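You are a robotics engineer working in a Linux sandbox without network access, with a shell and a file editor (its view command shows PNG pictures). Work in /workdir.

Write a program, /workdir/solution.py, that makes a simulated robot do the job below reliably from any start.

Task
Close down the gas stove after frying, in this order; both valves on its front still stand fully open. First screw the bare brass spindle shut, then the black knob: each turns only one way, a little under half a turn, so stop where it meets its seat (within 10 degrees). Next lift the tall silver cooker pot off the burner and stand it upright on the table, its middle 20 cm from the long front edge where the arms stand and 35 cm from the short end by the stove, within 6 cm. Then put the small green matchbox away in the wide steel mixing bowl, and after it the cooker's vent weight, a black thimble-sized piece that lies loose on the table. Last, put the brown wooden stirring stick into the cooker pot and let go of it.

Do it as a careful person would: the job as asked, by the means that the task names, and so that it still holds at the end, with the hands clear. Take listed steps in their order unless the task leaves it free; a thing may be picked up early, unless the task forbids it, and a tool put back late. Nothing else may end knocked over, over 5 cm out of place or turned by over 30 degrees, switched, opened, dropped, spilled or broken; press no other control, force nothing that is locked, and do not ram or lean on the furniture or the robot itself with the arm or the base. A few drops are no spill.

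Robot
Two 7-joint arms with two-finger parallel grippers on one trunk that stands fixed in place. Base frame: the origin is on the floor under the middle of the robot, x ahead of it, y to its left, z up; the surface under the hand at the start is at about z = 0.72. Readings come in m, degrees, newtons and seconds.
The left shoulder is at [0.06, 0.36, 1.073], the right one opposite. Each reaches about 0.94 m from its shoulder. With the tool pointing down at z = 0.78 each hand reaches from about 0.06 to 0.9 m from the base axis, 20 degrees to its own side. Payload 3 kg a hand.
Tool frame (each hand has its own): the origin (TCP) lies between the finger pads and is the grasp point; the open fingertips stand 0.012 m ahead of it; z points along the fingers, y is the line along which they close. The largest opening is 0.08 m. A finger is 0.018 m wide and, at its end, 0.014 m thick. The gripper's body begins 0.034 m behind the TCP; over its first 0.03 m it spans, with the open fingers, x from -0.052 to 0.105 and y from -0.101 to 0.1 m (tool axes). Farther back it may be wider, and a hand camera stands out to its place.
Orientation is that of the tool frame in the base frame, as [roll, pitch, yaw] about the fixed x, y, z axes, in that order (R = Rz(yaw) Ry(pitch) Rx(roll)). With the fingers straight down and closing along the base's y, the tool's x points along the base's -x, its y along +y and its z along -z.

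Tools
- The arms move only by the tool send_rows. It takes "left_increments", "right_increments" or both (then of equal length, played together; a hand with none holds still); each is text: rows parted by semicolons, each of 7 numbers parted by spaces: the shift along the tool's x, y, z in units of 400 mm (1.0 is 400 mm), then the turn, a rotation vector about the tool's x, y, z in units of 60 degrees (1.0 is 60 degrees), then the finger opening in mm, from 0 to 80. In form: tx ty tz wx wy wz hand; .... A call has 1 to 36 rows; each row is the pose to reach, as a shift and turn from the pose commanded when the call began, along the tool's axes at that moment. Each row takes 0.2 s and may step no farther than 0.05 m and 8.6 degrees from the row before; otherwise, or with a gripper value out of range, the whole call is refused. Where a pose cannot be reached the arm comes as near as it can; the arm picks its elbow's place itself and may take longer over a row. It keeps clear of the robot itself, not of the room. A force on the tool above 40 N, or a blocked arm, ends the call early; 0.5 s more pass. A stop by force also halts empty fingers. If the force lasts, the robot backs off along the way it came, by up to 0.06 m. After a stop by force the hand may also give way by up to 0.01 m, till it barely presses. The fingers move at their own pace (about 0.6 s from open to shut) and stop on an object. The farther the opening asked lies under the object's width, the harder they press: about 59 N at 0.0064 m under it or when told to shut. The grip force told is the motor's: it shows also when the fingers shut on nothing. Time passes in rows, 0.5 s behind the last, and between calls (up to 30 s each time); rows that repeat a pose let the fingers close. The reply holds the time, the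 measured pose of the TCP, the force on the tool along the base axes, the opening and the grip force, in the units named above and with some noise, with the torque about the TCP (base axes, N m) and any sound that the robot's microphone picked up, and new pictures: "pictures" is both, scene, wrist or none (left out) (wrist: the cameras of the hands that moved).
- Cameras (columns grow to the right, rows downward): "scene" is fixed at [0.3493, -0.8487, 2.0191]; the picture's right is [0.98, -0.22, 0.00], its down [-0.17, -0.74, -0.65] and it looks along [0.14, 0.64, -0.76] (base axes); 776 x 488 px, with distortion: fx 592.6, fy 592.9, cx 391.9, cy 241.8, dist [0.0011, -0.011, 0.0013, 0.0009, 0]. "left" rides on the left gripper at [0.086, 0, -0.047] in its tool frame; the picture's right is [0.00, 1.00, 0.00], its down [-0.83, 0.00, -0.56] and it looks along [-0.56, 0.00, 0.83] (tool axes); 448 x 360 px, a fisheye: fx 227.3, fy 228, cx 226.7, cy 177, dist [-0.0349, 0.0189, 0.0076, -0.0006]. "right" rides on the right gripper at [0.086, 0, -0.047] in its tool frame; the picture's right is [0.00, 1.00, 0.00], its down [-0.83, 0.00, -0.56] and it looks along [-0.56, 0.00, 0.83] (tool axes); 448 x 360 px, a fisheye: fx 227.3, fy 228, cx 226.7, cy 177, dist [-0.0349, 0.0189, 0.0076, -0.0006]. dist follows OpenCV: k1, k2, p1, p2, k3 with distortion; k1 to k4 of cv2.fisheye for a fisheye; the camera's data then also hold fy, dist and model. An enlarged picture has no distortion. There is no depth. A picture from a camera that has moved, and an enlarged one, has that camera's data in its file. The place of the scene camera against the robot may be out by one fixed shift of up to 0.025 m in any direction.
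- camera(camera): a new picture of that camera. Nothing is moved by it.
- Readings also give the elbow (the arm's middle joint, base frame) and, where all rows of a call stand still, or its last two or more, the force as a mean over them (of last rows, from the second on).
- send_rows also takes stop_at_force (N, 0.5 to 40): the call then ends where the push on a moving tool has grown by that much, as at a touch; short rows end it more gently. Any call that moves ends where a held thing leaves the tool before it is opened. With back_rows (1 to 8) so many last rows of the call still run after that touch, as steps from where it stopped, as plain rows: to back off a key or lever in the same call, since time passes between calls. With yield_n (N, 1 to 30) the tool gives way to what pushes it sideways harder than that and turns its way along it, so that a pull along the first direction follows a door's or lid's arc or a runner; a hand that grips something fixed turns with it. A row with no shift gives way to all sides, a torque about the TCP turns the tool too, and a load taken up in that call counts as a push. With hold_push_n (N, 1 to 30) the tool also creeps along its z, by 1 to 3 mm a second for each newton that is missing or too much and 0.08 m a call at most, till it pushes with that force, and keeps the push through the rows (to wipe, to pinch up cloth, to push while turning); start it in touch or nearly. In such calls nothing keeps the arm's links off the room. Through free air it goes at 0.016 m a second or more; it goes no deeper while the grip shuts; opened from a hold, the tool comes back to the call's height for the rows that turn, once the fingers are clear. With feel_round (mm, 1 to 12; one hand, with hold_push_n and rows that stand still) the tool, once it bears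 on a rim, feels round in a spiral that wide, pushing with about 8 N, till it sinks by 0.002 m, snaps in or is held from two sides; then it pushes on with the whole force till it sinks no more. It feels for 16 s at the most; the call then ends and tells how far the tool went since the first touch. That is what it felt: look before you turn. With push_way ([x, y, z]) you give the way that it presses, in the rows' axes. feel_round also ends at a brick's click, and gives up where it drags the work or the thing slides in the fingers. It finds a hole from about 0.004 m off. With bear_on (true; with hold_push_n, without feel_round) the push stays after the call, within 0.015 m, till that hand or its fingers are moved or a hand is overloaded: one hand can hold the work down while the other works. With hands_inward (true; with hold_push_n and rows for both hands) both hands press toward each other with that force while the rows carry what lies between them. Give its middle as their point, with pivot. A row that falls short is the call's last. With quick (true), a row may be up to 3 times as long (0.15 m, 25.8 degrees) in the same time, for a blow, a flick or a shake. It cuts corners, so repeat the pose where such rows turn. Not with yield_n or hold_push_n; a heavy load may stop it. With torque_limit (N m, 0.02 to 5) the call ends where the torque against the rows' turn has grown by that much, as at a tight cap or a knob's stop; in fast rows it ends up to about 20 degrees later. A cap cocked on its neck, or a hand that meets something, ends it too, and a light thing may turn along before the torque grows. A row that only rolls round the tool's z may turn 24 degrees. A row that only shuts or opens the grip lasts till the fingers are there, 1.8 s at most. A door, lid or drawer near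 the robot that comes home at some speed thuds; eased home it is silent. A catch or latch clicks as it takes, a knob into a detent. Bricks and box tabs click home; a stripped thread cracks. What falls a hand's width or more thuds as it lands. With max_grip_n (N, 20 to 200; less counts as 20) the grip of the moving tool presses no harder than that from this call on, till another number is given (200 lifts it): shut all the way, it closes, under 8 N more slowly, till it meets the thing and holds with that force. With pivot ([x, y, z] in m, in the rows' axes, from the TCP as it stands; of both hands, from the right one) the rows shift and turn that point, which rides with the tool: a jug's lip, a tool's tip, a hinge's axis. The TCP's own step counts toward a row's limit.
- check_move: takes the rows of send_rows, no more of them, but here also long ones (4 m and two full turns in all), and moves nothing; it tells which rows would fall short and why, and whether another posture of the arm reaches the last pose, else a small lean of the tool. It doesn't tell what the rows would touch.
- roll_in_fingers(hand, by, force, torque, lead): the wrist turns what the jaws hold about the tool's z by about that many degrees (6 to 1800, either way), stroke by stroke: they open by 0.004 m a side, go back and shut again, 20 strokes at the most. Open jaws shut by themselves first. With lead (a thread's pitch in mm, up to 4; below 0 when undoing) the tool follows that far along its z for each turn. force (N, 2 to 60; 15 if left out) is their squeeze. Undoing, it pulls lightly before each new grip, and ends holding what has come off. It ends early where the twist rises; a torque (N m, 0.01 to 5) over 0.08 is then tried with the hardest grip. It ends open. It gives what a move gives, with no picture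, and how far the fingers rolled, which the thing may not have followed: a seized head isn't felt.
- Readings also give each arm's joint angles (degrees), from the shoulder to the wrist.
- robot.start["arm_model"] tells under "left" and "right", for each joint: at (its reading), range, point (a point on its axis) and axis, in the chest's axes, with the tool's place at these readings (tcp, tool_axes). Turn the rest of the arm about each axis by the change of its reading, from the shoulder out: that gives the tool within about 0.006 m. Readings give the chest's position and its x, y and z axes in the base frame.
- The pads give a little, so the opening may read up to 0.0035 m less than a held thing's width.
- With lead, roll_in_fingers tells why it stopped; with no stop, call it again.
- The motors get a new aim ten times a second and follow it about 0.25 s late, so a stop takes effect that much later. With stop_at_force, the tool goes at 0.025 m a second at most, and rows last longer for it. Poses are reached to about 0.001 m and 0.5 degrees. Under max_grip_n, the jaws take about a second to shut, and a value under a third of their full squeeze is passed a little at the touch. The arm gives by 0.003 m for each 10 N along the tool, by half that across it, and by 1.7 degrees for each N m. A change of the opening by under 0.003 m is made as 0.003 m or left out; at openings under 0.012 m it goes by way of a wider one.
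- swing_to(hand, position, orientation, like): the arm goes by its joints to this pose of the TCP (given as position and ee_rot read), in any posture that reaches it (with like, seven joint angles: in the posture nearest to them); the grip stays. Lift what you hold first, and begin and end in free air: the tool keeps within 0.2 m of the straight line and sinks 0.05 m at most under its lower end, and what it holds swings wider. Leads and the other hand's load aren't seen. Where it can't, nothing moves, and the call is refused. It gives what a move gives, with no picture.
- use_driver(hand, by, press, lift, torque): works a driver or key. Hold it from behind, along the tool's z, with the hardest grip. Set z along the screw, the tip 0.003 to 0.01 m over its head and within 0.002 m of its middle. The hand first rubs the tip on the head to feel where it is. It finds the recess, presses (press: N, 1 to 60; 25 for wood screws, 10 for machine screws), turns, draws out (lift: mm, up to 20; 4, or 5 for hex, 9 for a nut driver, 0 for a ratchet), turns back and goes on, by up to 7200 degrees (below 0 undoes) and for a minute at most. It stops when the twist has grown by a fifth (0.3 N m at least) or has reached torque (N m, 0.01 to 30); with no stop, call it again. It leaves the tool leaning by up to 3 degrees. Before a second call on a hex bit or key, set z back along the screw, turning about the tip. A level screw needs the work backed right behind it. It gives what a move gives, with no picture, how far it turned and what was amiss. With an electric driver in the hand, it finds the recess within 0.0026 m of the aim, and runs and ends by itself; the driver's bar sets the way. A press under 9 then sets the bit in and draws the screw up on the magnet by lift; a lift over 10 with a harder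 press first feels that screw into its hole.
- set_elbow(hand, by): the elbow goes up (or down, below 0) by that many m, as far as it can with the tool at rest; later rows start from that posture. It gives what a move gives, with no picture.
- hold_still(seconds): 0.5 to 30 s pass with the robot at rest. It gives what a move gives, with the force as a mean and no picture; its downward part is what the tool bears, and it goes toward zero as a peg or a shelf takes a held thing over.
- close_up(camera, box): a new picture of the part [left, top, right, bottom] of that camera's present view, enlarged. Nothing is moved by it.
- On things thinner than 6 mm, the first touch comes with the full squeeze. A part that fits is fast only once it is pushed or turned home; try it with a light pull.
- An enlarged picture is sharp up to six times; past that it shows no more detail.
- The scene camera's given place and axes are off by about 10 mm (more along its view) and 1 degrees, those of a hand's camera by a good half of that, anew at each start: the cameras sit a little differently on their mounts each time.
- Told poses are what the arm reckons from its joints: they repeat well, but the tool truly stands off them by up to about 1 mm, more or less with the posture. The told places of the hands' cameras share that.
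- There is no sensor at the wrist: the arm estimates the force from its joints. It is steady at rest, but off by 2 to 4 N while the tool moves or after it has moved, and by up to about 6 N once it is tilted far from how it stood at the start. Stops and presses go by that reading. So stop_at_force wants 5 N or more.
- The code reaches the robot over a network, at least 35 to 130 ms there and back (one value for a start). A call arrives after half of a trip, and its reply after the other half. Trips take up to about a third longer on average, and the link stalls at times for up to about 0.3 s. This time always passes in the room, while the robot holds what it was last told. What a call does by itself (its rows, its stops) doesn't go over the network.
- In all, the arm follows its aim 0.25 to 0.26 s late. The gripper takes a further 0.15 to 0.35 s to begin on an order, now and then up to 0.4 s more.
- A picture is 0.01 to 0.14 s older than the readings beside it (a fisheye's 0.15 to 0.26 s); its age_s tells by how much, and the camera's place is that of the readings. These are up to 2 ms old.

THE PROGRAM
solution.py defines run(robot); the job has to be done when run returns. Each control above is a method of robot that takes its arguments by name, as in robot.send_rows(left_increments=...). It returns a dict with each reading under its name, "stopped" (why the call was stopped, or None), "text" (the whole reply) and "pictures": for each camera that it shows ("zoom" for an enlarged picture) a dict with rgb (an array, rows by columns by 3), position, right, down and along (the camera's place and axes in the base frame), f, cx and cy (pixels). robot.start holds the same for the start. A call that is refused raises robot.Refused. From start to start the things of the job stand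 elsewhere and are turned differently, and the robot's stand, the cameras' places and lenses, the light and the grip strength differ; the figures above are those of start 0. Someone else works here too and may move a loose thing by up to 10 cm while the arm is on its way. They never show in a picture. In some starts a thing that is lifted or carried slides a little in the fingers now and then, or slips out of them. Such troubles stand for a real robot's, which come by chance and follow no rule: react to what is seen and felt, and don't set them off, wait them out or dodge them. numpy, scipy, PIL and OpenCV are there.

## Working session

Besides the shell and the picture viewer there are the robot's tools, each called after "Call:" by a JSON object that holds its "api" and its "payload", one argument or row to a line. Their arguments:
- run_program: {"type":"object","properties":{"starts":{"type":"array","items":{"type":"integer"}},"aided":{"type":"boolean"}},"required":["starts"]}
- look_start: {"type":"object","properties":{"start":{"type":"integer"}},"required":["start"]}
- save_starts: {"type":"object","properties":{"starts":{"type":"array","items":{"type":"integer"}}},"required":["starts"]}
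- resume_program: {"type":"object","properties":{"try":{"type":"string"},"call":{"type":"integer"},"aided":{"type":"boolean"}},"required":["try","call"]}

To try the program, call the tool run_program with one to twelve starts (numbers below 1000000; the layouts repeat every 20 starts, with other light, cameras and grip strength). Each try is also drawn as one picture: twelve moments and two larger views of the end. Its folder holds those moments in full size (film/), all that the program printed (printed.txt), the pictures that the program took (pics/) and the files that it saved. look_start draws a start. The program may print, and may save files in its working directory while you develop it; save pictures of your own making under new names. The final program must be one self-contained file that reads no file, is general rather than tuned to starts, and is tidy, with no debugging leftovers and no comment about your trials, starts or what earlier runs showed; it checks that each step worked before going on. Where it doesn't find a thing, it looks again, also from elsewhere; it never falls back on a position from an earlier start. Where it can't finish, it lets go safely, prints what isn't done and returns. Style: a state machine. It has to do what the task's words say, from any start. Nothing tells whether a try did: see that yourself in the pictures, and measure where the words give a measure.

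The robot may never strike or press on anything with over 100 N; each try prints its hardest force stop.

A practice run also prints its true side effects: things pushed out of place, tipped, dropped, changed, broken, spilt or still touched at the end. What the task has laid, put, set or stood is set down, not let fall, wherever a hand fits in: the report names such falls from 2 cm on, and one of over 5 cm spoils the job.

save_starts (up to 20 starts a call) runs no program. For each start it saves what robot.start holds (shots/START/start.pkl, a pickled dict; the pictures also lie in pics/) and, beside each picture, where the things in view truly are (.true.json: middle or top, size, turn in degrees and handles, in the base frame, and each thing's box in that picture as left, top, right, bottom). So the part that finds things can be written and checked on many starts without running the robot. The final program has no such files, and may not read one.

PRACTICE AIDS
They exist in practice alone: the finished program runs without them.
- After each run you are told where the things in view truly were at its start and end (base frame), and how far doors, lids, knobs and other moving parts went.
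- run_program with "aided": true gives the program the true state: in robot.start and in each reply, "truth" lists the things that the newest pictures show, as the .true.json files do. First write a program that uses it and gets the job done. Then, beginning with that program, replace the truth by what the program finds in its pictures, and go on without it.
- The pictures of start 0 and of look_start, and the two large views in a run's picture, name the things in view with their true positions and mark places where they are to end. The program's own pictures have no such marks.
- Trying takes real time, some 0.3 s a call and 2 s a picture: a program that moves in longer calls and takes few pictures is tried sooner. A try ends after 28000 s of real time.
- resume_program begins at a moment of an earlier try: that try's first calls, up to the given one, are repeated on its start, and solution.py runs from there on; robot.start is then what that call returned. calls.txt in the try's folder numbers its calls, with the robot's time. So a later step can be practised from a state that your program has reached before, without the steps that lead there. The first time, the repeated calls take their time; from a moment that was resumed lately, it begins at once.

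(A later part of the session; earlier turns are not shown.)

```bash
cd /workdir; cat src/b3_things.py src/b4_room.py
```

```text
# ---------------------------------------------------------------- things seen from above

POT_HEIGHT, POT_MOUTH, POT_RADIUS, BURNER_HEIGHT = 0.135, 0.096, 0.11, 0.125
BOWL_HEIGHT, BOWL_RIM, BOWL_RADIUS = 0.062, 0.071, 0.074
BOX_SIZE = (0.05, 0.036, 0.015)
WEIGHT_SIZE = (0.019, 0.019, 0.018)
STICK_SIZE = (0.2, 0.024, 0.009)

Thing = namedtuple("Thing", "centre heading")     # the middle of its top, and the way its length runs


class Plan:
    """A view laid out on a level grid around a point: rows along x, columns along y."""

    def __init__(self, view, middle, reach, grain):
        along_x, along_y = (np.arange(-half, half, grain) for half in np.broadcast_to(reach, 2))
        self.points = middle + along_x[:, None, None] * X + along_y[:, None] * Y
        self.grain = grain
        self.seen = view.shows(self.points)
        rgb = view.sample(self.points).astype(np.float32) + 4
        usual = np.median(rgb[self.seen], axis=0) if self.seen.any() else np.ones(3, np.float32)
        self.rgb = np.where(self.seen[..., None], rgb / usual, np.float32(1))
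        self.light = np.log(self.rgb.mean(axis=-1))

    def smooth(self, image, width):
        return cv2.GaussianBlur(np.float32(image), (0, 0), width / self.grain)

    def peaks(self, score, least, spacing):
        """The points of the local maxima over least with their scores, best first."""
        tops = (score == maximum_filter(score, round(spacing / self.grain))) & (score > least) & self.seen
        return sorted(zip(self.points[tops], score[tops]), key=lambda peak: -peak[1])

    def around(self, image, radius, count=12):
        """The values on a circle round every point."""
        steps = [np.round(level(angle)[:2] * radius / self.grain).astype(int) for angle in np.arange(count) * 360 / count]
        return np.stack([np.roll(image, step, (0, 1)) for step in steps])

    def patches(self, mask, gap):
        """The points of each connected part of a mask, across gaps up to this wide."""
        mask = mask & self.seen
        joined = cv2.dilate(mask.astype(np.uint8), np.ones((round(gap / self.grain) + 1,) * 2, np.uint8))
        count, labels = cv2.connectedComponents(joined)
        sizes = np.bincount(labels[mask], minlength=count)
        return [self.points[mask & (labels == label)] for label in np.argsort(-sizes)[:12] if sizes[label] > 8]


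def find_table_corner(view):
    """The corner where the table's front edge meets its short end, or None."""
    plan = Plan(view, at_height(view.position, TABLE_Z), 0.45, 0.002)
    xs, ys = plan.points[:, 0, 0], plan.points[0, :, 1]
    slope_x, slope_y = (np.abs(slope) / plan.grain for slope in np.gradient(plan.smooth(plan.light, 0.003)))
    here_x, here_y = view.position[:2]

    def first_edge(places, strength):
        edges = (strength == maximum_filter(strength, 7)) & (strength > max(5.0, 0.3 * strength.max()))
        return places[edges][0] if edges.any() else None

    rows, columns = xs < here_x + 0.05, (ys > here_y - 0.45) & (ys < here_y + 0.1)
    front = first_edge(xs[rows][::-1], np.percentile(slope_x[rows][:, columns], 35, axis=1)[::-1])
    if front is None:
        return None
    rows, columns = (xs > front + 0.01) & (xs < front + 0.4), ys > here_y
    end = first_edge(ys[columns], np.percentile(slope_y[rows][:, columns], 35, axis=0))
    return None if end is None else np.array([front, end, TABLE_Z])


def find_valves(views):
    """Pairs of dark discs side by side on the stove's front, best first, the left one first."""
    middle = np.array([0.7, 0.1, TABLE_Z + VALVE_HEIGHT + 0.004])
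    plans = [Plan(view, middle, (0.2, 0.45), 0.002) for view in views]
    darkness = sum(np.percentile(plan.around(plan.smooth(plan.light, 0.003), 0.038), 15, axis=0)
                   - plan.smooth(plan.light, 0.009) for plan in plans) / len(plans)
    discs = plans[0].peaks(darkness, 0.12, 0.05)[:8]
    pairs = [(min(one, other), left, right) for left, one in discs for right, other in discs
             if abs(left[0] - right[0]) < 0.02 and 0.3 < left[1] - right[1] < 0.43]
    return [(left, right) for _, left, right in sorted(pairs, key=lambda pair: -pair[0])]


def find_rim(view, near, reach, radius):
    """The middle of a level circle at the height of near, or None."""
    grain = max(0.001, np.max(reach) / 200)
    plan = Plan(view, near, np.add(reach, radius + 0.01), grain)
    slope_x, slope_y = np.gradient(plan.smooth(plan.light, grain), grain)
    slope = (slope_x + 1j * slope_y) * cv2.erode(plan.seen.astype(np.uint8), np.ones((7, 7), np.uint8))
    edges = slope ** 2 / (np.abs(slope) ** 2 + 20.0 ** 2)
    span = np.arange(-round(radius / grain) - 5, round(radius / grain) + 6) * grain
    spoke = span[:, None] + 1j * span
    ring = np.exp(-0.5 * ((np.abs(spoke) - radius) / 0.0015) ** 2)
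    kernel = ring / ring.sum() * np.exp(2j * np.angle(spoke))
    score = sum(cv2.filter2D(part(edges), -1, part(kernel), borderType=cv2.BORDER_CONSTANT)
                for part in (np.real, np.imag))
    peaks = plan.peaks(score, 0.3, 0.02)
    find_rim.score = [round(float(s), 2) for p, s in plan.peaks(score, 0.1, 0.04)[:3]]  # dev
    return Thing(peaks[0][0], 0.0) if peaks else None


def find_pot(view, near, reach):
    return find_rim(view, near, reach, POT_MOUTH)


def find_bowl(view, near, reach):
    return find_rim(view, at_height(near, TABLE_Z + BOWL_HEIGHT), reach, BOWL_RIM)


def outline(points):
    """The smallest rectangle round some points: as a Thing, and its length and width."""
    middle, (first, second), angle = cv2.minAreaRect(points[:, :2].astype(np.float32))
    return Thing(at_height(middle, points[0, 2]), angle + 90 * (second > first)), max(first, second), min(first, second)


def find_matchbox(view, near, reach):
    """The matchbox, by its green label."""
    plan = Plan(view, at_height(near, TABLE_Z + BOX_SIZE[2]), np.add(reach, 0.03), max(0.0005, np.max(reach) / 300))
    red, green, blue = cv2.split(plan.smooth(plan.rgb, plan.grain))
    for points in plan.patches((green > 1.2 * red) & (green > 1.02 * blue) & (green < 1.6 * blue), 0.004):
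        box, length, width = outline(points)
        find_matchbox.size = round(length, 3), round(width, 3)  # dev
        if 0.032 < length < 0.056 and 0.02 < width < 0.042:
            return box
    return None


def find_stick(view, near, reach):
    """The stick, by its colour and length; its heading runs from the handle to the blade."""
    plan = Plan(view, at_height(near, TABLE_Z + 0.006), np.add(reach, 0.11), max(0.001, np.max(reach) / 300))
    red, green, blue = cv2.split(plan.smooth(plan.rgb, plan.grain))
    for points in plan.patches((red > 1.3 * green) & (green > 1.1 * blue), 0.004):
        mean = points.mean(axis=0)
        way = np.linalg.svd(points - mean, full_matrices=False)[2][0]
        along, across = (points - mean) @ way, (points - mean) @ np.cross(Z, way)
        middle = (along.max() + along.min()) / 2
        find_stick.size = round(np.ptp(along), 3), round(across.std(), 4)  # dev
        if abs(np.ptp(along) - STICK_SIZE[0]) < 0.02 and across.std() < 0.009:
            return Thing(mean + way * middle, heading(way if middle < 0 else -way))
    return None


def dark_spots(view, near, reach):
    """Points where something of the weight's size is darker than the table round it, best first."""
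    plan = Plan(view, at_height(near, TABLE_Z + 0.01), np.add(reach, 0.03), max(0.001, np.max(reach) / 300))
    low, high = np.percentile(plan.around(plan.smooth(plan.light, 0.002), 0.021), (20, 60), axis=0)
    score = np.minimum(low, 0.2) - plan.smooth(plan.light, 0.005) - (high - low) - np.maximum(high - 0.3, 0)
    return plan.peaks(score, 0.08, 0.03)


def find_weight(view, near, reach):
    """The vent weight in an enlarged picture.

    Standing, it is a dark ring round a black bore; on its side, a dark spot with bare table all round.
    """
    plan = Plan(view, at_height(near, TABLE_Z + WEIGHT_SIZE[2]), np.add(reach, 0.025), 0.0004)
    light, close = plan.smooth(plan.light, 0.0006), radius_from(near, plan.points) < reach
    bore, ring, body, table = (np.percentile(plan.around(light, radius), share, axis=0)
                               for radius, share in ((0.0025, 70), (0.0058, 20), (0.0075, 60), (0.018, 50)))
    peaks = plan.peaks(plan.smooth(np.where((body < table) & close, ring - bore, 0), 0.0006), 0.45, 0.02)
    find_weight.score = [round(float(s), 2) for p, s in peaks[:3]]  # dev
    if not peaks:
        plan = Plan(view, at_height(near, TABLE_Z + WEIGHT_SIZE[2] / 2), np.add(reach, 0.025), 0.0004)
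        low, high = np.percentile(plan.around(plan.smooth(plan.light, 0.001), 0.021), (10, 90), axis=0)
        peaks = plan.peaks(np.where((high - low < 0.35) & close, low - plan.smooth(plan.light, 0.005), 0), 0.2, 0.02)
        find_weight.score = ['blob'] + [round(float(s), 2) for p, s in peaks[:3]]  # dev
    return Thing(at_height(peaks[0][0], TABLE_Z + WEIGHT_SIZE[2]), 0.0) if peaks else None


# ---------------------------------------------------------------- room for the hand

def block(xs, ys, zs, spacing=0.007):
    """Points on the faces of a box."""
    spans = [np.linspace(low, high, math.ceil(abs(high - low) / spacing) + 1) for low, high in (xs, ys, zs)]
    points = np.stack(np.meshgrid(*spans, indexing="ij"), -1)
    inner = np.zeros(points.shape[:3], bool)
    inner[1:-1, 1:-1, 1:-1] = True
    return points[~inner]


HAND_BODY = np.vstack([block((-0.018, 0.018), (-0.102, 0.102), (-0.034, -0.034)),
                       block((-0.022, 0.022), (-0.102, 0.102), (-0.042, -0.042)),
                       block((-0.031, 0.031), (-0.102, 0.102), (-0.060, -0.100), 0.016),
                       block((-0.052, -0.030), (-0.014, 0.014), (-0.043, -0.078), 0.012),
                       block((0.073, 0.107), (-0.013, 0.013), (-0.040, -0.073), 0.012),
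                       block((-0.040, 0.040), (-0.040, 0.040), (-0.110, -0.170), 0.03)])
FINGER = np.vstack([block((-0.009, 0.009), (0.0, 0.015), (0.012, -0.006)),
                    block((-0.010, 0.010), (0.010, 0.026), (-0.018, -0.030), 0.01)])


def hand_points(opening):
    """Points on the gripper, in the tool frame."""
    finger = FINGER + Y * opening / 2
    return np.vstack([HAND_BODY, finger, finger * [1, -1, 1]])


Vessel = namedtuple("Vessel", "floor mouth radius")      # its radii: inside below, inside above, outside
VESSELS = {"pot": Vessel(0.088, 0.095, POT_RADIUS), "bowl": Vessel(0.047, 0.070, BOWL_RADIUS)}
SIZES = {"matchbox": BOX_SIZE, "weight": WEIGHT_SIZE, "stick": STICK_SIZE}


def side_gap(name, thing, points):
    """How far points are from a thing, seen from above."""
    if name in VESSELS:
        return radius_from(thing.centre, points) - VESSELS[name].radius
    local = np.abs((points - thing.centre) @ turn(Z, thing.heading))[..., :2] - np.divide(SIZES[name][:2], 2)
    return np.linalg.norm(np.maximum(local, 0), axis=-1) + np.minimum(local.max(axis=-1), 0)


def thing_points(name, thing):
    """Points on a small thing that lies on the table."""
    length, width, height = SIZES[name]
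    return thing.centre + block((-length / 2, length / 2), (-width / 2, width / 2), (-height, 0), 0.012) \
        @ turn(Z, thing.heading).T


def lift_over_wall(name, thing, points, margin):
    """How much higher points must be to stay off the wall of a vessel."""
    floor, mouth, outside = VESSELS[name]
    radius, rim = radius_from(thing.centre, points), thing.centre[2]
    wall = np.interp(radius + margin, [floor, mouth], [TABLE_Z, rim + margin])
    return (wall - points[:, 2])[radius < outside + margin].max(initial=0.0)


class Kitchen:
    """What is known of the table, the stove and the things."""

    def __init__(self):
        self.corner = None
        self.valves = {}
        self.things = {}
        self.sights = []
        self.vacated = []

    @property
    def stove_front(self):
        return min(point[0] for point in self.valves.values()) - 0.02

    def on_table(self, points, margin):
        return ((points[..., 0] > self.corner[0] + margin) & (points[..., 1] < self.corner[1] - margin)
                & (points[..., 0] < self.stove_front - margin))

    def gap(self, points, without=(), things=None):
        """The least distance of points from the stove and the things of the job."""
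        gaps = [np.maximum(self.stove_front - points[:, 0], points[:, 2] - STOVE_TOP).min()]
        for name, thing in (things or self.things).items():
            if name not in without:
                gaps.append(np.maximum(side_gap(name, thing, points), points[:, 2] - thing.centre[2]).min())
        return min(gaps)

    def map_clutter(self, views):
        """Note where each view shows the bare table: nothing stands on the way there."""
        self.sights, self.vacated = [], list(self.things.items())
        for view in views:
            plan = Plan(view, np.array([0.5, -0.1, TABLE_Z]), (0.4, 0.75), 0.004)
            tint = np.ptp(np.log(plan.smooth(plan.rgb, 0.003)), axis=-1)
            rough = np.hypot(*np.gradient(plan.light))
            odd = ((tint > 0.3) | (rough > 0.13) | (plan.light > 0.55) | (plan.light < -1.15)) & self.on_table(plan.points, 0.02)
            odd = cv2.morphologyEx(odd.astype(np.uint8), cv2.MORPH_CLOSE, np.ones((5, 5), np.uint8))
            odd = cv2.morphologyEx(odd, cv2.MORPH_OPEN, np.ones((3, 3), np.uint8))
            hidden = plan.points[..., 0] > self.stove_front - 0.005
            self.sights.append((view.position, plan, plan.seen & (odd == 0) & ~hidden))

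    def clutter(self, points):
        """How many points may be inside one of the other things that stand on the table.

        Outlines make things seem higher than they are, so high points are tested higher still.
        """
        points = points[points[:, 2] < CLUTTER_TOP]
        points = points + Z * np.clip(points[:, 2:] - TABLE_Z - 0.01, 0, 0.04)
        for name, thing in self.vacated:
            points = points[side_gap(name, thing, points) > (0.025 if name in VESSELS else 0.008)]
        for eye, plan, bare in self.sights:
            behind = eye + (points - eye) * ((eye[2] - TABLE_Z) / (eye[2] - points[:, 2:]))
            cells = np.round((behind - plan.points[0, 0])[:, :2] / plan.grain).astype(int)
            rows, columns = np.clip(cells, 0, np.subtract(bare.shape, 1)).T
            points = points[~bare[rows, columns]]
        return len(points)
```

```bash
cd /workdir; cat src/c_arm.py src/d_plan.py
```

```text
# ---------------------------------------------------------------- the arms

class Setback(Exception):
    """A step did not work out; the state machine tries it afresh."""


Load = namedtuple("Load", "name points width")           # what a hand holds, in the tool frame


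class Arm:
    """One arm with its gripper and its camera."""

    def __init__(self, robot, side):
        self.robot, self.side = robot, side
        self.sign = 1 if side == "left" else -1
        self.shoulder = np.array([0.06, 0.36 * self.sign, 1.073])
        self.readings = {}
        self.take(robot.start)
        self.aim = self.pose
        self.jaws = min(80.0, self.opening * 1000)
        self.mount = np.zeros(6)
        self.load = None

    def take(self, reply):
        prefix = self.side + "_"
        self.readings.update({key[len(prefix):]: value for key, value in reply.items() if key.startswith(prefix)})

    @property
    def pose(self):
        axes = Rotation.from_euler("xyz", self.readings["ee_rot"], degrees=True).as_matrix()
        return np.array(self.readings["position"], float), axes

    @property
    def opening(self):
        return self.readings["opening"]

    @property
    def force(self):
        return np.array(self.readings["force"], float)

    def easy_yaw(self, position):
        """The yaw that leaves the last joint in the middle of its range."""
        return heading(position - self.shoulder) - 45 * self.sign

    def strain(self, position, axes):
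        """How hard a pose is for this arm: near 0 where it is easy."""
        flange = position - axes[:, 2] * 0.207 - self.shoulder
        stretch = np.linalg.norm(flange - 0.088 * unit(flange - axes[:, 2] * (flange @ axes[:, 2])))
        twist = abs(self._yaw_and_lean(position, axes)[0] - self.easy_yaw(position))
        return 15 * max(0.0, 0.3 - stretch) + 15 * max(0.0, stretch - 0.63) + (twist / 140) ** 4

    @property
    def holds(self):
        """The name of what the fingers still hold, or None."""
        if self.load and self.opening < self.load.width / 2:
            self.load = None
        return self.load and self.load.name

    def _yaw_and_lean(self, position, axes):
        way = np.cross(-Z, axes[:, 2])
        size = np.linalg.norm(way)
        lean = way * math.atan2(size, -axes[2, 2]) / max(size, 1e-9)
        upright = Rotation.from_rotvec(-lean).as_matrix() @ axes
        easy = self.easy_yaw(position)
        return easy + wrap(heading(-upright[:, 0]) - easy), lean

    def _line(self, start, end, step):
        """Poses from start to end that turn the way the wrist allows and keep away from the shoulder."""
        (yaw0, lean0), (yaw1, lean1) = self._yaw_and_lean(*start), self._yaw_and_lean(*end)
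        if abs(wrap(yaw1 - yaw0)) < 20:
            yaw1 = yaw0 + wrap(yaw1 - yaw0)
        parts = np.linspace(0, 1, 201)
        points = np.linspace(start[0], end[0], len(parts))
        radii = radius_from(self.shoulder, points)
        least = np.interp(parts, [0, 1], np.minimum(radii[[0, -1]], 0.38))
        points[:, :2] += (points - self.shoulder)[:, :2] * np.maximum(least / radii - 1, 0)[:, None]
        swing = math.hypot(yaw1 - yaw0, math.degrees(np.linalg.norm(lean1 - lean0)))
        effort = np.cumsum([0, *np.maximum(np.linalg.norm(np.diff(points, axis=0), axis=1) / step, swing / 5.5 / 200 + 1e-9)])
        stops = np.interp(np.linspace(0, effort[-1], math.ceil(effort[-1]) + 1)[1:], effort, parts)
        return [(np.array([np.interp(part, parts, column) for column in points.T]),
                 Rotation.from_rotvec(lean0 + (lean1 - lean0) * part).as_matrix() @ downward(yaw0 + (yaw1 - yaw0) * part))
                for part in stops]

    def _rows(self, poses):
        origin, frame = self.aim
        rows = [[*(frame.T @ (position - origin) / 0.4),
                 *(Rotation.from_matrix(frame.T @ axes).as_rotvec(degrees=True) / 60), self.jaws]
                for position, axes in poses]
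        return {self.side + "_increments": ";".join(" ".join(f"{value:.6f}" for value in row) for row in rows)}

    def reaches(self, way):
        """Whether the arm could go through these poses from where it is."""
        poses = []
        for start, end in zip([self.aim, *way], way):
            poses += self._line(start, end, 0.03)[::-5][::-1]
        try:
            text = self.robot.check_move(**self._rows(poses))["text"]
            if 'fall short' in text: log('    cm', self.side, way[-1][0], len(poses), text[:230].replace(chr(10), ' '))  # dev
            return "fall short" not in text
        except self.robot.Refused:
            return False

    def follow(self, way, step=0.035, jaws=None, rest=0, **options):
        """Go through the poses of way; returns why the arm was stopped, or None."""
        if jaws is not None:
            self.jaws = float(np.clip(jaws, 0, 80))
        poses, last = [], self.aim
        for pose in way:
            poses += self._line(last, pose, step)
            last = pose
        poses += [last] * rest
        for first in range(0, len(poses), 36):
            part = poses[first:first + 36]
            reply = self.robot.send_rows(**self._rows(part), **options)
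            self.take(reply)
            if reply['stopped']: log('stop', self.side, reply['stopped'], self.pose[0], self.force, self.opening)  # dev
            self.aim = self.pose if reply["stopped"] else part[-1]
            if reply["stopped"]:
                return reply["stopped"]
        return None

    def is_at(self, position, axes, within):
        here, frame = self.pose
        return np.linalg.norm(here - position) < within and angle_between(frame, axes) < within * 600

    def move(self, position, axes=None, within=0.003, **options):
        """Go straight to a pose through free air, and make sure that the tool is there."""
        goal = (np.array(position, float), self.aim[1] if axes is None else axes)
        for _ in range(3):
            stopped = self.follow([goal], **options)
            if stopped:
                raise Setback(f"the {self.side} arm was stopped ({stopped})")
            if self.is_at(*goal, within):
                return
            log('short', self.side, goal[0], np.round((self.pose[0]-goal[0])*1000,1), round(angle_between(self.pose[1],goal[1]),1), self.readings['joint angles'])  # dev
            self.aim = self.pose
        raise Setback(f"the {self.side} arm does not reach {np.round(goal[0], 2)}")

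    def way_to(self, position, axes, via=()):
        """Poses that lead to a pose at a height that clears all in front of the stove."""
        here, frame = self.aim
        points = np.vstack([hand_points(WIDEST), *([self.load.points] if self.load else [])])
        height = STOVE_TOP + 0.012 - min((points @ frame[2]).min(), (points @ axes[2]).min())
        way = [(at_height(here, height), frame)] if here[2] < height else []
        way += [(at_height(point, height), frame) for point in via]
        if position[2] < height:
            way.append((at_height(position, height), axes))
        return way + [(position, axes)]

    def travel(self, position, axes, via=(), **options):
        way = self.way_to(position, axes, via)
        stopped = self.follow(way[:-1], **options)
        if stopped:
            raise Setback(f"the {self.side} arm was stopped ({stopped})")
        self.move(position, axes, **options)

    def feel_to(self, position, force=7, **options):
        """Go slowly to a position, stopping at a touch; returns by how much the tool stayed short."""
        self.follow([(position, self.aim[1])], step=0.005, stop_at_force=force, **options)
        return np.linalg.norm(self.pose[0] - position)

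    def open(self, width):
        self.load = None
        self.follow([self.aim], jaws=width * 1000, rest=4)

    def shut(self, force=200):
        self.follow([self.aim], jaws=0, rest=7, max_grip_n=force)

    def look_from(self, place, axes):
        """A picture with the camera at this place, or as near to it as the arm gets."""
        stopped = self.follow(self.way_to(place - axes @ CAMERA_AT, axes), rest=1)
        if stopped:
            raise Setback(f"the {self.side} arm was stopped ({stopped})")
        if not self.is_at(*self.aim, 0.003):
            self.aim = self.pose
        return self.look()

    def look(self):
        return View(self.robot.camera(camera=self.side)["pictures"][self.side], self.mount)

    def enlarge(self, view, points, least=75):
        """An enlarged picture of the part of view that holds these points, least pixels wide or more."""
        pixels = view.project(np.reshape(points, (-1, 3)))
        size = np.array(view.gray.shape[::-1])
        side = int(np.clip(np.ptp(pixels, axis=0).max(), least, size.min()))
        corner = np.clip((pixels.min(0) + pixels.max(0) - side) / 2, 0, size - side).astype(int)
        box = [int(value) for value in (*corner, *(corner + side))]
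        return View(self.robot.close_up(camera=self.side, box=box)["pictures"]["zoom"], self.mount)


# ---------------------------------------------------------------- planning

Grasp = namedtuple("Grasp", "arm position axes width opening")
PITCHES = (0, 15, -15, 30, -30)
LIFTS = (0.0, 0.03, 0.06, 0.1)


def crowding(gap):
    """The cost of passing something so closely."""
    return 100.0 if gap < 0.002 else 2 * max(0.0, 1 - gap / 0.03) ** 2


def holds_on(name, thing, anywhere):
    """Where and how the fingers can close on a thing: (cost, point, yaw, width)."""
    if name == "weight":
        return [(0.0, thing.centre, yaw, WEIGHT_SIZE[1]) for yaw in range(0, 360, 15)]
    if name == "matchbox":
        return [(quarter % 2 * 1.5, thing.centre, thing.heading + 90 * quarter, BOX_SIZE[1 - quarter % 2])
                for quarter in range(4)]
    places = np.linspace(-0.08, 0.08, 5) if anywhere else (-0.08, 0.08)
    return [(3 * abs(along) if anywhere else 0.2 * (along > 0) + 0.5 * ((along > 0) != (flip > 0)),
             thing.centre + level(thing.heading) * along, thing.heading + flip, 0.02 + along * 0.05)
            for along in places for flip in (0, 180)]


def grasps(kitchen, arms, name, thing, anywhere=False, things=None):
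    """The ways to take a thing off the table with their costs, best first."""
    found = []
    for cost, point, yaw, width in holds_on(name, thing, anywhere):
        opening = width + (0.012 if name == "matchbox" else 0.018)
        for pitch in PITCHES:
            axes = downward(yaw, pitch)
            hand = hand_points(opening) @ axes.T
            position = at_height(point, TABLE_Z + 0.002 - (FINGER @ axes[2]).min())
            swept = np.vstack([position + hand + Z * lift for lift in LIFTS])
            gap = min(kitchen.gap(swept, (name,), things), position[2] + (HAND_BODY @ axes[2]).min() - TABLE_Z)
            room = crowding(gap) + math.sqrt(kitchen.clutter(position + hand)) / 6
            found += [(cost + room + abs(pitch) / 40 + arm.strain(position, axes), Grasp(arm, position, axes, width, opening))
                      for arm in arms]
    return sorted((entry for entry in found if entry[0] < 20), key=lambda entry: entry[0])


def first_reached(arm_of, entries, way_of, most=40):
    """The first of some ranked entries whose way the arm can go."""
    return next((entry for _, entry in entries[:most] if arm_of(entry).reaches(way_of(entry))), None)


def places_in_bowl(kitchen, arm, spot):
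    """Poses that bring the held thing as low into the bowl as the hand allows, best first.

    spot is where its middle is to lie; with None it lies toward one side, which leaves room.
    """
    bowl, load, found = kitchen.things["bowl"], arm.load, []
    hand = hand_points(load.width + RELEASE)
    for yaw in range(0, 360, 15):
        for pitch in PITCHES:
            axes = downward(yaw, pitch)
            held = load.points @ axes.T
            middle = held.mean(axis=0)
            length = unit(np.append(np.linalg.svd((held - middle)[:, :2], full_matrices=False)[2][0], 0))
            for centre in [bowl.centre + length * side for side in (-0.011, 0.011)] if spot is None else [spot]:
                position = at_height(centre - middle, TABLE_Z + 0.004 - held[:, 2].min())
                position = position + Z * lift_over_wall("bowl", bowl, position + hand @ axes.T, 0.004)
                fall = position[2] + middle[2] - SIZES[load.name][2] / 2 - TABLE_Z - 0.004
                tilt = np.ptp(held[:, 2]) - SIZES[load.name][2]
                gap = kitchen.gap(position + hand @ axes.T, ("bowl", load.name))
                if fall < 0.035 and gap > 0.004:
                    cost = 100 * fall + 40 * tilt + crowding(gap) + arm.strain(position, axes)
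                    found.append((cost, (position, axes)))
    return sorted(found, key=lambda entry: entry[0])


def places_in_pot(kitchen, arm):
    """Poses that stand the held stick on the pot's floor, as flat as the hand allows, best first."""
    pot, load, found = kitchen.things["pot"], arm.load, []
    hand = hand_points(load.width + RELEASE)
    side = 1 if load.points[:, 0].mean() < 0 else -1
    for yaw in range(0, 360, 15):
        for pitch in range(-10, 80, 2):
            axes = downward(yaw, side * pitch)
            held = load.points @ axes.T
            way = level(yaw) * side
            slope = np.ptp(held[:, 2])
            foot = pot.centre + way * (0.08 - (held @ way).max()) - np.cross(Z, way) * (held @ np.cross(Z, way)).mean()
            position = at_height(foot, TABLE_Z + 0.005 - held[:, 2].min())
            if held[held[:, 2].argmin()] @ way > 0 and slope < 0.16 \
                    and lift_over_wall("pot", pot, position + np.vstack([hand @ axes.T, held]), 0.005) == 0:
                found.append((10 * slope + arm.strain(position, axes), (position, axes)))
                break
    return sorted(found, key=lambda entry: entry[0])


def free_places(kitchen, arm, things, reachers):
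    """Poses that lay the held thing where it has room and the reachers can take it again, best first."""
    load, found = arm.load, []
    hand = hand_points(load.width + RELEASE)
    here, frame = arm.aim
    for x in kitchen.corner[0] + np.arange(0.05, 0.31, 0.04):
        for y in kitchen.corner[1] - np.arange(0.05, 1.0, 0.04):
            for swing in range(-180, 180, 30):
                axes = turn(Z, swing - heading(frame[:, 1]) + 90) @ frame
                held = load.points @ axes.T
                position = np.array([x, y, TABLE_Z]) - at_height(held.mean(axis=0), held[:, 2].min())
                strain = arm.strain(position, axes)
                if strain > 1 or not kitchen.on_table(position + held, 0.03).all():
                    continue
                room = min(kitchen.gap(position + held, (load.name,), things), 0.2)
                if room > 0.03:
                    far = sum(max(0.0, abs(apart((x, y), other.shoulder) - 0.47) - 0.12) for other in reachers)
                    found.append((strain + 10 * (far - room) + 0.5 * apart(position, here), (position, axes)))
    return [(cost, (position, axes)) for cost, (position, axes) in sorted(found, key=lambda entry: entry[0])[:150]
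            if kitchen.gap(position + hand @ axes.T, (load.name,)) > 0.015
            and kitchen.clutter(position + np.vstack([hand, load.points]) @ axes.T + Z * 0.003) < 5]


def pot_spot(kitchen, without):
    """Where the pot is to stand: near its goal, and clear of the things around."""
    goal = at_height(kitchen.corner + [POT_FROM_FRONT, -POT_FROM_END, 0], TABLE_Z + POT_HEIGHT)
    others = [(name, thing) for name, thing in kitchen.things.items() if name not in ("pot", *without)]

    def room(spot):
        return min((side_gap(name, thing, spot) - POT_RADIUS for name, thing in others), default=1.0)

    spots = [goal + level(angle) * radius for radius in (0, 0.01, 0.02, 0.03, 0.04) for angle in range(0, 360, 20)]
    best = min(spots, key=lambda spot: 0.6 * apart(spot, goal) - min(room(spot), 0.025))
    return best, room(best)


# The knob sits too deep under the cooktop for a grip, so a corner of the shut
# fingers pushes its fin round: one corner for the first stroke, another for the rest.
PUSH_CORNERS = (np.array([-0.008, -0.014, 0.012]), np.array([0.008, -0.014, 0.012]))
PUSH_LEANS = np.array([[80, -23, 11, 38], [120, -27, 17, 39], [150, -29, 17, 41]], float)
LAST_LEAN = (-16, 1, 44)
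SHUT_FINGERS = block((-0.008, 0.008), (-0.014, 0.014), (-0.006, 0.012), 0.001)


def push_pose(pivot, stroke, angle, lead=0.0):
    """The pose whose fingertip touches the fin at this angle, and presses into it by lead."""
    radius, depth = 0.013, 0.021
    lean = [np.interp(angle, PUSH_LEANS[:, 0], column) for column in PUSH_LEANS.T[1:]] if stroke == 0 else LAST_LEAN
    axes, corner = facing_panel(*lean), PUSH_CORNERS[stroke]
    along, behind = dial(angle), dial(angle + 90)
    finger = (SHUT_FINGERS - corner) @ axes.T
    beside_fin = (finger @ PANEL_OUT + depth < FIN_TOP - 0.001) & (finger @ along + radius < FIN_REACH - 0.001)
    aside = FIN_HALF_WIDTH - (finger[beside_fin] @ behind).min() - lead
    return pivot + PANEL_OUT * depth + along * radius + behind * aside - axes @ corner, axes
```

```bash
cd /workdir; cat src/e_job.py
```

```text
# ---------------------------------------------------------------- the job

STEPS = {"spindle": "shut the brass spindle", "knob": "shut the black knob", "pot": "stand the pot on the table",
         "matchbox": "put the matchbox in the bowl", "weight": "put the vent weight in the bowl",
         "stick": "put the stick in the pot"}
GRIP_FORCES = {"matchbox": 20, "weight": 40, "stick": 200}
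FINDERS = {"bowl": find_bowl, "matchbox": find_matchbox, "stick": find_stick}
TRIES = 6


class Job:
    """The state machine: each state is a method that returns the name of the next one."""

    def __init__(self, robot):
        self.robot = robot
        self.left, self.right = self.arms = Arm(robot, "left"), Arm(robot, "right")
        self.kitchen = Kitchen()
        self.done = set()
        self.slot = None
        self.spindle_turned = 0.0

    def run(self):
        state, setbacks = "calibrate", Counter()
        while state != "end":
            try:
                log('STATE', state)  # dev
                state = getattr(self, state)()
            except (Setback, self.robot.Refused) as trouble:
                print(f"{state}: {trouble}")
                log("SETBACK", state, trouble)  # dev
                setbacks[state] += 1
                self.back_off()
                if setbacks[state] >= TRIES:
                    self.let_go()
                    break
        for step, words in STEPS.items():
            if step not in self.done:
                print("not done:", words)

    # -- the states

    def calibrate(self):
        """Learn how the hand cameras sit, from pictures of the fingers."""
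        for arm in (self.right, self.left):
            self.park(arm)
            arm.open(WIDEST)
            position, axes = arm.pose
            view = arm.look()
            mount = fit_mount({finger: arm.enlarge(view, position + axes @ [0.003, finger * 0.05, 0], least=110)
                               for finger in (-1, 1)})
            if mount is None:
                arm.move(position, turn(Z, 15) @ axes)
                raise Setback(f"the {arm.side} fingers do not show clearly")
            arm.mount = mount
        return "survey"

    def survey(self):
        """Find the table's edges, the valves, the loose things and what else stands about."""
        kitchen, wide, front = self.kitchen, [], []
        shift = self.next_shift()
        for arm in (self.right, self.left):
            self.use(arm)
            wide.append(arm.look_from(np.array([0.36, 0.22 * arm.sign, 1.22]) + shift, downward(0, 20)))
            front.append(arm.look_from(np.array([0.42, 0.12 * arm.sign, 1.12]) + shift, downward(0, -5)))
        kitchen.corner = find_table_corner(wide[-1])
        pairs = find_valves(front)
        if kitchen.corner is None or not pairs:
            raise Setback("the table's corner or the valves are not seen")
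        kitchen.valves = dict(zip(("spindle", "knob"), pairs[0]))
        log('corner', kitchen.corner, kitchen.valves)  # dev
        views = wide + front + self.search(SIZES.keys() | {"bowl"}, whole=True)
        kitchen.map_clutter(views)
        __import__('pickle').dump({**kitchen.__dict__, 'things': {k: tuple(v) for k, v in kitchen.things.items()}, 'vacated': 0, 'sights': [(e, p.points[:1, :1], p.grain, b) for e, p, b in kitchen.sights]}, open('kitchen.pkl', 'wb'))  # dev
        return "spindle"

    def spindle(self):
        """Turn the spindle in short strokes until its slot shows that it has met the seat."""
        arm = self.use(self.left)
        arm.open(0.024)
        tip = self.measure_valve(arm, "spindle", find_slot, SPINDLE_LENGTH).point
        hold, upright = tip - PANEL_OUT * 0.003, facing_panel(0, 40, 0)
        first = turn(PANEL_OUT, 10) @ upright
        arm.travel(hold + PANEL_OUT * 0.03, first)
        idle = 0
        moved = self.read_slot(arm, tip)
        while idle < (1 if self.spindle_turned > VALVE_TRAVEL - 6 else 3):
            stroke = np.clip(VALVE_TRAVEL + 8 - self.spindle_turned, 14, 40)
            if arm.feel_to(hold, force=10) > 0.004:
                raise Setback("the fingers do not get round the spindle")
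            arm.shut()
            if arm.opening < 0.003:
                raise Setback("the fingers missed the spindle")
            arm.follow([(hold, turn(PANEL_OUT, -stroke * part) @ first) for part in np.linspace(0.125, 1, 8)])
            arm.open(0.024)
            arm.move(hold + PANEL_OUT * 0.03, first, step=0.015)
            moved = self.read_slot(arm, tip)
            idle = idle + 1 if moved < 4 else 0
            log('spindle', stroke, moved, self.spindle_turned)  # dev
        if self.spindle_turned < VALVE_TRAVEL - 15:
            raise Setback("the spindle does not turn any further")
        self.done.add("spindle")
        return "knob"

    def knob(self):
        """Push the knob's fin round until it bears on the seat and its pointer stands up."""
        arm = self.use(self.right)
        arm.shut()
        for pushes in range(5):
            mark = self.measure_valve(arm, "knob", find_pointer, FIN_TOP)
            angle = wrap(mark.angle - VALVE_TRAVEL / 2, 180) + VALVE_TRAVEL / 2
            pivot = mark.point - PANEL_OUT * FIN_TOP - dial(angle) * POINTER_RADIUS
            log('knob', angle, pivot)  # dev
            if abs(angle) < 5:
                self.done.add("knob")
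                return "make_room"
            self.push_knob(arm, pivot, angle)
        raise Setback("the knob is not shut yet")

    def make_room(self):
        """Lay aside what is in the pot's way, or what the pot would hem in."""
        kitchen = self.kitchen
        self.search({"bowl", "stick"})
        spot, room = pot_spot(kitchen, ("stick", "weight"))
        if room < 0.003:
            raise Setback("there is no room for the pot")
        for name in ("stick", "weight"):
            later = {**kitchen.things, "pot": Thing(spot, 0.0)}
            thing = kitchen.things[name]
            ways = grasps(kitchen, self.arms, name, thing, things=later)
            blocks = side_gap(name, thing, spot) < POT_RADIUS + 0.02
            hemmed = apart(thing.centre, spot) < 0.3 and (not ways or ways[0][0] > 1.5)
            log('room', name, blocks, hemmed, ways and ways[0][0])  # dev
            if self.holder(name) or blocks or hemmed:
                arm = self.holder(name) or self.take(name, anywhere=True)
                self.lay_aside(arm, later, [arm])
        return "pot"

    def pot(self):
        """Carry the pot by its rim to its place, and set it down by feel."""
        arm = self.use(self.left)
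        if not arm.holds:
            self.take_pot(arm)
        spot, _ = pot_spot(self.kitchen, ())
        axes = arm.aim[1]
        goal = spot - axes @ arm.load.points[0]
        arm.move(at_height(goal, max(arm.aim[0][2], goal[2] + 0.04)), step=0.02)
        arm.move(goal + Z * 0.03, step=0.015)
        arm.feel_to(goal + Z * 0.006, force=12)
        while arm.force[2] < -3.5 and arm.holds:
            if arm.aim[0][2] < goal[2] - 0.02:
                raise Setback("the pot does not come down on the table")
            arm.follow([(arm.aim[0] - Z * 0.0012, axes)], rest=1)
            log('pot down', arm.aim[0][2] - goal[2], arm.force)  # dev
        if not arm.holds:
            raise Setback("the pot has left the fingers")
        arm.open(0.05)
        arm.move(goal + Z * 0.14, step=0.02)
        pot = self.look_at_pot(arm, spot)
        if pot is None or apart(pot.centre, spot) > 0.015:
            raise Setback("the pot does not stand at its place")
        self.done.add("pot")
        return "matchbox"

    def matchbox(self):
        self.put_in_bowl("matchbox")
        return "weight"

    def weight(self):
        self.put_in_bowl("weight")
        return "stick"

    def stick(self):
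        """Stand the stick's far end on the pot's floor before letting go of the near one."""
        arm = self.holder("stick") or self.take("stick")
        self.lower_into(arm, "pot", lambda: places_in_pot(self.kitchen, arm))
        self.done.add("stick")
        return "review"

    def review(self):
        for arm in self.arms:
            self.park(arm)
        return "end"

    # -- looking

    def next_shift(self):
        """A change of the viewpoint, another one each time."""
        self.looks = getattr(self, "looks", -1) + 1
        return level(self.looks * 137) * 0.04 * (self.looks > 0)

    def search(self, names, whole=False):
        """Look over the table from several places until all these things are found; returns the views."""
        kitchen, missing, views = self.kitchen, set(names), []
        x = kitchen.stove_front - 0.05
        tours = {self.left: [(0.36, 0.22, 20), (x, kitchen.corner[1] - 0.1, 8), (x, kitchen.corner[1] - 0.35, 8)],
                 self.right: [(0.36, -0.25, 20), (x, kitchen.corner[1] - 0.55, 8), (x, kitchen.corner[1] - 0.8, 8)]}
        shift = self.next_shift()
        for arm in self.arms:
            for x, y, pitch in tours[arm]:
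                if not missing and not whole:
                    return views
                if arm.holds:
                    continue
                views.append(self.use(arm).look_from(np.array([x, y, 1.2]) + shift, downward(0, pitch)))
                middle = np.array([kitchen.corner[0] + 0.22, y, TABLE_Z])
                for name in sorted(missing):
                    if self.spot(arm, views[-1], name, middle, (0.27, 0.42)):
                        missing.remove(name)
        if missing:
            raise Setback(f"not found: {', '.join(sorted(missing))}")
        return views

    def spot(self, arm, view, name, near, reach):
        """Look for a thing in a view, and note where it is; returns it, or None."""
        if name == "weight":
            thing = self.spot_weight(arm, view, near, reach)
        else:
            thing = FINDERS[name](view, near, reach)
        log('spot', arm.side, name, thing and (thing.centre, round(thing.heading)))  # dev
        if thing is not None:
            self.kitchen.things[name] = thing
        return thing

    def spot_weight(self, arm, view, near, reach):
        """Try the dark spots of a view one by one, enlarged, for the weight's bore."""
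        kitchen = self.kitchen
        spots = [point for point, _ in dark_spots(view, near, reach) if kitchen.on_table(point, 0)
                 and all(side_gap(name, thing, point) > 0 for name, thing in kitchen.things.items() if name != "weight")]
        for point in spots[:6]:
            weight = find_weight(arm.enlarge(view, point + block(*[(-0.025, 0.025)] * 3, 1)), point, 0.015)
            log('  bore', point, find_weight.score)  # dev
            if weight:
                return weight
        return None

    def measure_valve(self, arm, name, finder, height):
        """The mark on a valve, seen from two sides."""
        foot, origins, marks = self.kitchen.valves[name], [], []
        near, shift = foot + PANEL_OUT * (height - 0.008), self.next_shift() / 3
        for side in (1, -1):
            place = foot + turn(Y, 8) @ PANEL_OUT * 0.21 + Y * 0.06 * side * arm.sign + shift
            view = arm.enlarge(arm.look_from(place, facing_panel(0, 38, 0)), near + block(*[(-0.02, 0.02)] * 3, 1))
            origins.append(view.position)
            marks.append(finder(view, near, 0.025))
        if None in marks:
            raise Setback(f"the {name} is not seen")
        point, miss = triangulate(origins, [mark.point - origin for mark, origin in zip(marks, origins)])
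        log('valve', name, point, miss, [mark.angle for mark in marks])  # dev
        if miss > 0.002 or abs((point - foot) @ PANEL_OUT - height) > 0.025:
            raise Setback(f"the two views of the {name} disagree")
        return Mark(point, marks[0].angle + wrap(marks[1].angle - marks[0].angle, 180) / 2)

    def read_slot(self, arm, tip):
        """How far the spindle has turned since its slot was last read."""
        view = arm.look()
        mark = find_slot(arm.enlarge(view, tip), tip, 0.006)
        if mark is None:
            raise Setback("the spindle's slot is not seen")
        moved = 0.0 if self.slot is None else wrap(self.slot - mark.angle - 45, 180) + 45
        self.slot = mark.angle
        self.spindle_turned += moved
        return moved

    def look_at_pot(self, arm, near):
        """The pot, seen from over its near side; it stands on the burner or on the table."""
        view = arm.look_from(near + [-0.17, 0, 0.24], downward(0, 0))
        pot = find_pot(view, near, 0.14)
        log('pot', pot, find_rim.score)  # dev
        if pot is not None:
            self.kitchen.things["pot"] = pot
        return pot

    # -- handling

    def park(self, arm):
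        place = np.array([0.24, 0.66 * arm.sign, 1.18])
        if apart(arm.aim[0], place) > 0.01:
            arm.travel(place, DOWN, step=0.045)

    def use(self, arm):
        """Get the other arm out of this one's way."""
        self.park(self.right if arm is self.left else self.left)
        return arm

    def holder(self, name):
        return next((arm for arm in self.arms if arm.holds == name), None)

    def push_knob(self, arm, pivot, angle):
        """One stroke on the knob's fin; the arm's give tells how hard the knob resists."""
        stroke, end = (0, 53) if angle > 75 else (1, 0)
        position, axes = push_pose(pivot, stroke, angle, lead=-0.005)
        arm.travel(position - axes[:, 2] * 0.06, axes)
        arm.move(position - axes[:, 2] * 0.025)
        if arm.feel_to(position, force=10) > 0.004:
            raise Setback("the fingers do not get behind the knob's fin")
        lead, aimed = 0.005, angle
        for _ in range(14):
            start, aimed = min(angle, aimed), max(angle - 15, end)
            if stroke == 1 and angle < 10:
                lead = min(lead + 0.002, 0.012)
            if arm.follow([push_pose(pivot, stroke, part, lead) for part in np.linspace(start, aimed, 4)[1:]], step=0.004):
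                break
            angle = min(np.arange(aimed - 20, aimed + 45),
                        key=lambda part: abs((arm.pose[0] - push_pose(pivot, stroke, part)[0]) @ dial(part + 90)))
            give = (arm.pose[0] - arm.aim[0]) @ dial(angle + 90)
            log('  push', aimed, angle, round(give * 1000, 1), round(np.linalg.norm(arm.force)))  # dev
            if angle < end + 5 if stroke == 0 else give > 0.0095 and angle < 10:
                break
            lead = np.clip(give, 0.003, 0.012)
        position, axes = push_pose(pivot, stroke, angle, lead=-0.004)
        arm.follow([(position, axes), (position - axes[:, 2] * 0.06, axes)], step=0.01)

    def take_pot(self, arm):
        """Grip the pot's rim on the near side and lift it clear."""
        kitchen = self.kitchen
        near = at_height(kitchen.valves["spindle"] + X * 0.15, TABLE_Z + BURNER_HEIGHT + POT_HEIGHT)
        pot = self.look_at_pot(arm, kitchen.things["pot"].centre if "pot" in kitchen.things else near)
        if pot is None:
            kitchen.things.pop("pot", None)
            raise Setback("the pot is not seen")
        axes = downward(-90)
        hold = pot.centre - X * (POT_MOUTH + 0.002) - Z * 0.024
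        arm.travel(hold + Z * 0.06, axes, jaws=50)
        if arm.feel_to(hold, force=10) > 0.004:
            raise Setback("the fingers do not get over the pot's rim")
        arm.shut()
        arm.load = Load("pot", np.array([axes.T @ (pot.centre - hold)]), 0.004)
        if not arm.holds:
            raise Setback("the fingers missed the pot's rim")
        arm.move(hold + Z * 0.06, step=0.006, within=0.008)
        log('pot up', arm.force, arm.opening)  # dev

    def take(self, name, anywhere=False, arms=None):
        """Pick a small thing up from the table, having seen it again from just above; returns the arm."""
        kitchen, grasp = self.kitchen, None

        def lookout(grasp):
            """The pose from which the camera has the whole thing in view."""
            if name != "stick":
                return grasp.position + Z * 0.14, grasp.axes
            eye = grasp.axes @ unit([-0.35, 0, 1])
            return thing.centre - eye * 0.27 / -eye[2] - grasp.axes @ CAMERA_AT, grasp.axes

        def way_of(grasp):
            return grasp.arm.way_to(*lookout(grasp)) + [(grasp.position + Z * lift, grasp.axes) for lift in (0.14, 0)]

        for _ in range(5):
            thing = kitchen.things[name]
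            ways = grasps(kitchen, arms or self.arms, name, thing, anywhere)
            if ways:
                self.use(ways[0][1].arm)
            grasp = first_reached(lambda grasp: grasp.arm, ways, way_of)
            if grasp is None:
                self.search({name, "bowl"})
                raise Setback(f"no hand gets at the {name}")
            log('grasp', name, grasp.arm.side, grasp.position, [(round(c, 2), g.arm.side[0], g is grasp) for c, g in ways[:3]], round(heading(-grasp.axes[:, 0])), round(math.degrees(math.asin(grasp.axes[2, 0]))))  # dev
            arm = self.use(grasp.arm)
            arm.travel(*lookout(grasp), jaws=grasp.opening * 1000)
            seen = self.spot(arm, arm.look(), name, thing.centre, 0.12)
            if seen is None:
                self.search({name})
            elif apart(seen.centre, thing.centre) < 0.012 and abs(wrap(seen.heading - thing.heading, 180)) < 8:
                break
        else:
            raise Setback(f"the {name} is not seen from close by")
        swing = turn(Z, wrap(seen.heading - thing.heading, 180))
        position, axes = seen.centre + swing @ (grasp.position - thing.centre), swing @ grasp.axes
        arm.move(position + Z * 0.14, axes)
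        if arm.feel_to(position + Z * 0.045, force=12) > 0.005:
            raise Setback(f"something is in the way above the {name}")
        arm.look()  # dev
        short = arm.feel_to(position, force=9)
        log('down', short, arm.force)  # dev
        if short > 0.005:
            raise Setback(f"the fingers do not get down to the {name}")
        arm.shut(GRIP_FORCES[name])
        position, axes = arm.pose
        arm.load = Load(name, (thing_points(name, seen) - position) @ axes, grasp.width)
        log('shut', arm.opening, grasp.width, arm.force)  # dev
        if abs(arm.opening - grasp.width) > 0.007:
            arm.open(grasp.opening)
            raise Setback(f"the fingers missed the {name}")
        arm.move(arm.aim[0] + Z * 0.04, step=0.008)
        arm.look()  # dev
        return arm

    def round_pot(self, start, end):
        """Points that lead round the pot, so that nothing can fall into it on the way."""
        pot = self.kitchen.things.get("pot")
        line = np.linspace(start, end, 30)
        if pot is None or radius_from(pot.centre, line).min() > POT_RADIUS + 0.02:
            return []
        first, last = (heading(point - pot.centre) for point in (start, end))
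        return [pot.centre + level(angle) * (POT_RADIUS + 0.04) for angle in np.linspace(first, last, 6)[1:-1]]

    def lower_into(self, arm, vessel, places):
        """Bring the held thing over a vessel, see that again, lower the thing into it and let go."""
        kitchen, name = self.kitchen, arm.holds
        over = 0.16 if vessel == "pot" else 0.14

        def way_of(pose):
            return arm.way_to(pose[0] + Z * over, pose[1]) + [pose]

        for _ in range(4):
            known = kitchen.things[vessel]
            ranked = places()
            pose = first_reached(lambda pose: arm, ranked, way_of)
            if pose is None:
                raise Setback(f"the {arm.side} hand does not get into the {vessel}")
            position, axes = pose
            log('place', name, position, [round(c, 2) for c, p in ranked if p is pose], round(heading(-axes[:, 0])), round(math.degrees(math.asin(axes[2, 0]))))  # dev
            arm.travel(position + Z * over, axes, self.round_pot(arm.aim[0], position) if vessel == "bowl" else (), step=0.025)
            seen = (find_pot if vessel == "pot" else find_bowl)(arm.look(), known.centre, 0.12)
            log('vessel', seen, find_rim.score)  # dev
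            if seen is None:
                raise Setback(f"the {vessel} is not seen")
            kitchen.things[vessel] = seen
            if apart(seen.centre, known.centre) < 0.012:
                break
        else:
            raise Setback(f"the {vessel} does not stay where it is")
        position = position + seen.centre - known.centre
        arm.move(position + Z * (0.13 if vessel == "pot" else 0.05), step=0.02)
        short = arm.feel_to(position, force=9)
        log('lowered', short, arm.force, arm.opening)  # dev
        if not arm.holds or short > 0.015:
            raise Setback(f"the {name} does not go down into the {vessel}")
        held = arm.pose[0] + arm.load.points.mean(axis=0) @ arm.pose[1].T
        arm.open(arm.opening + RELEASE)
        arm.move(position + Z * over, step=0.015)
        del kitchen.things[name]
        return held

    def put_in_bowl(self, name):
        kitchen = self.kitchen
        arm = self.holder(name) or self.take(name, arms=[self.left] if name == "matchbox" else None)

        def places():
            spot = None
            if name == "weight":
                spot = kitchen.things["bowl"].centre - unit(self.box_offset) * 0.027
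            return places_in_bowl(kitchen, arm, spot)

        held = self.lower_into(arm, "bowl", places)
        if name == "matchbox":
            self.box_offset = at_height(held - kitchen.things["bowl"].centre, 0)
        arm.enlarge(arm.look(), held + block(*[(-0.05, 0.05)] * 3, 1))  # dev
        self.done.add(name)

    def lay_aside(self, arm, things, reachers):
        """Lay the held thing on a free part of the table."""
        kitchen, name = self.kitchen, arm.holds
        pose = first_reached(lambda pose: arm, free_places(kitchen, arm, things, reachers), lambda pose: arm.way_to(*pose))
        if pose is None:
            raise Setback(f"there is no free place for the {name}")
        position, axes = pose
        log('aside', name, position, round(heading(-axes[:, 0])))  # dev
        arm.travel(position + Z * 0.03, axes, step=0.025)
        arm.feel_to(position, force=9)
        if not arm.holds:
            raise Setback(f"the {name} has left the fingers")
        kitchen.things[name], _, _ = outline(position + arm.load.points @ axes.T)
        arm.open(arm.opening + RELEASE)
        arm.move(position + Z * 0.2, step=0.025)
        if not self.spot(arm, arm.look(), name, kitchen.things[name].centre, 0.12):
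            self.search({name})

    # -- when something has gone wrong

    def back_off(self):
        """Free the hands from whatever they touch and raise them; a load stays in its hand."""
        for arm in self.arms:
            position, axes = arm.pose
            arm.aim = position, axes
            if position[2] > 1.1:
                continue
            if not arm.holds and arm.jaws == 0 and arm.opening > 0.002:
                arm.open(arm.opening + 0.016)
            away = Z if arm.holds else -axes[:, 2]
            arm.follow([(position + away * 0.04, axes), (position + away * 0.04 + Z * 0.05, axes)], step=0.01)

    def let_go(self):
        """Set down whatever a hand still holds, and get the hands clear."""
        for arm in self.arms:
            try:
                if arm.holds:
                    arm.feel_to(at_height(arm.aim[0], TABLE_Z), force=6)
                    arm.open(arm.opening + 0.03)
                self.park(arm)
            except (Setback, self.robot.Refused) as trouble:
                print(trouble)


def run(robot):
    Job(robot).run()
```

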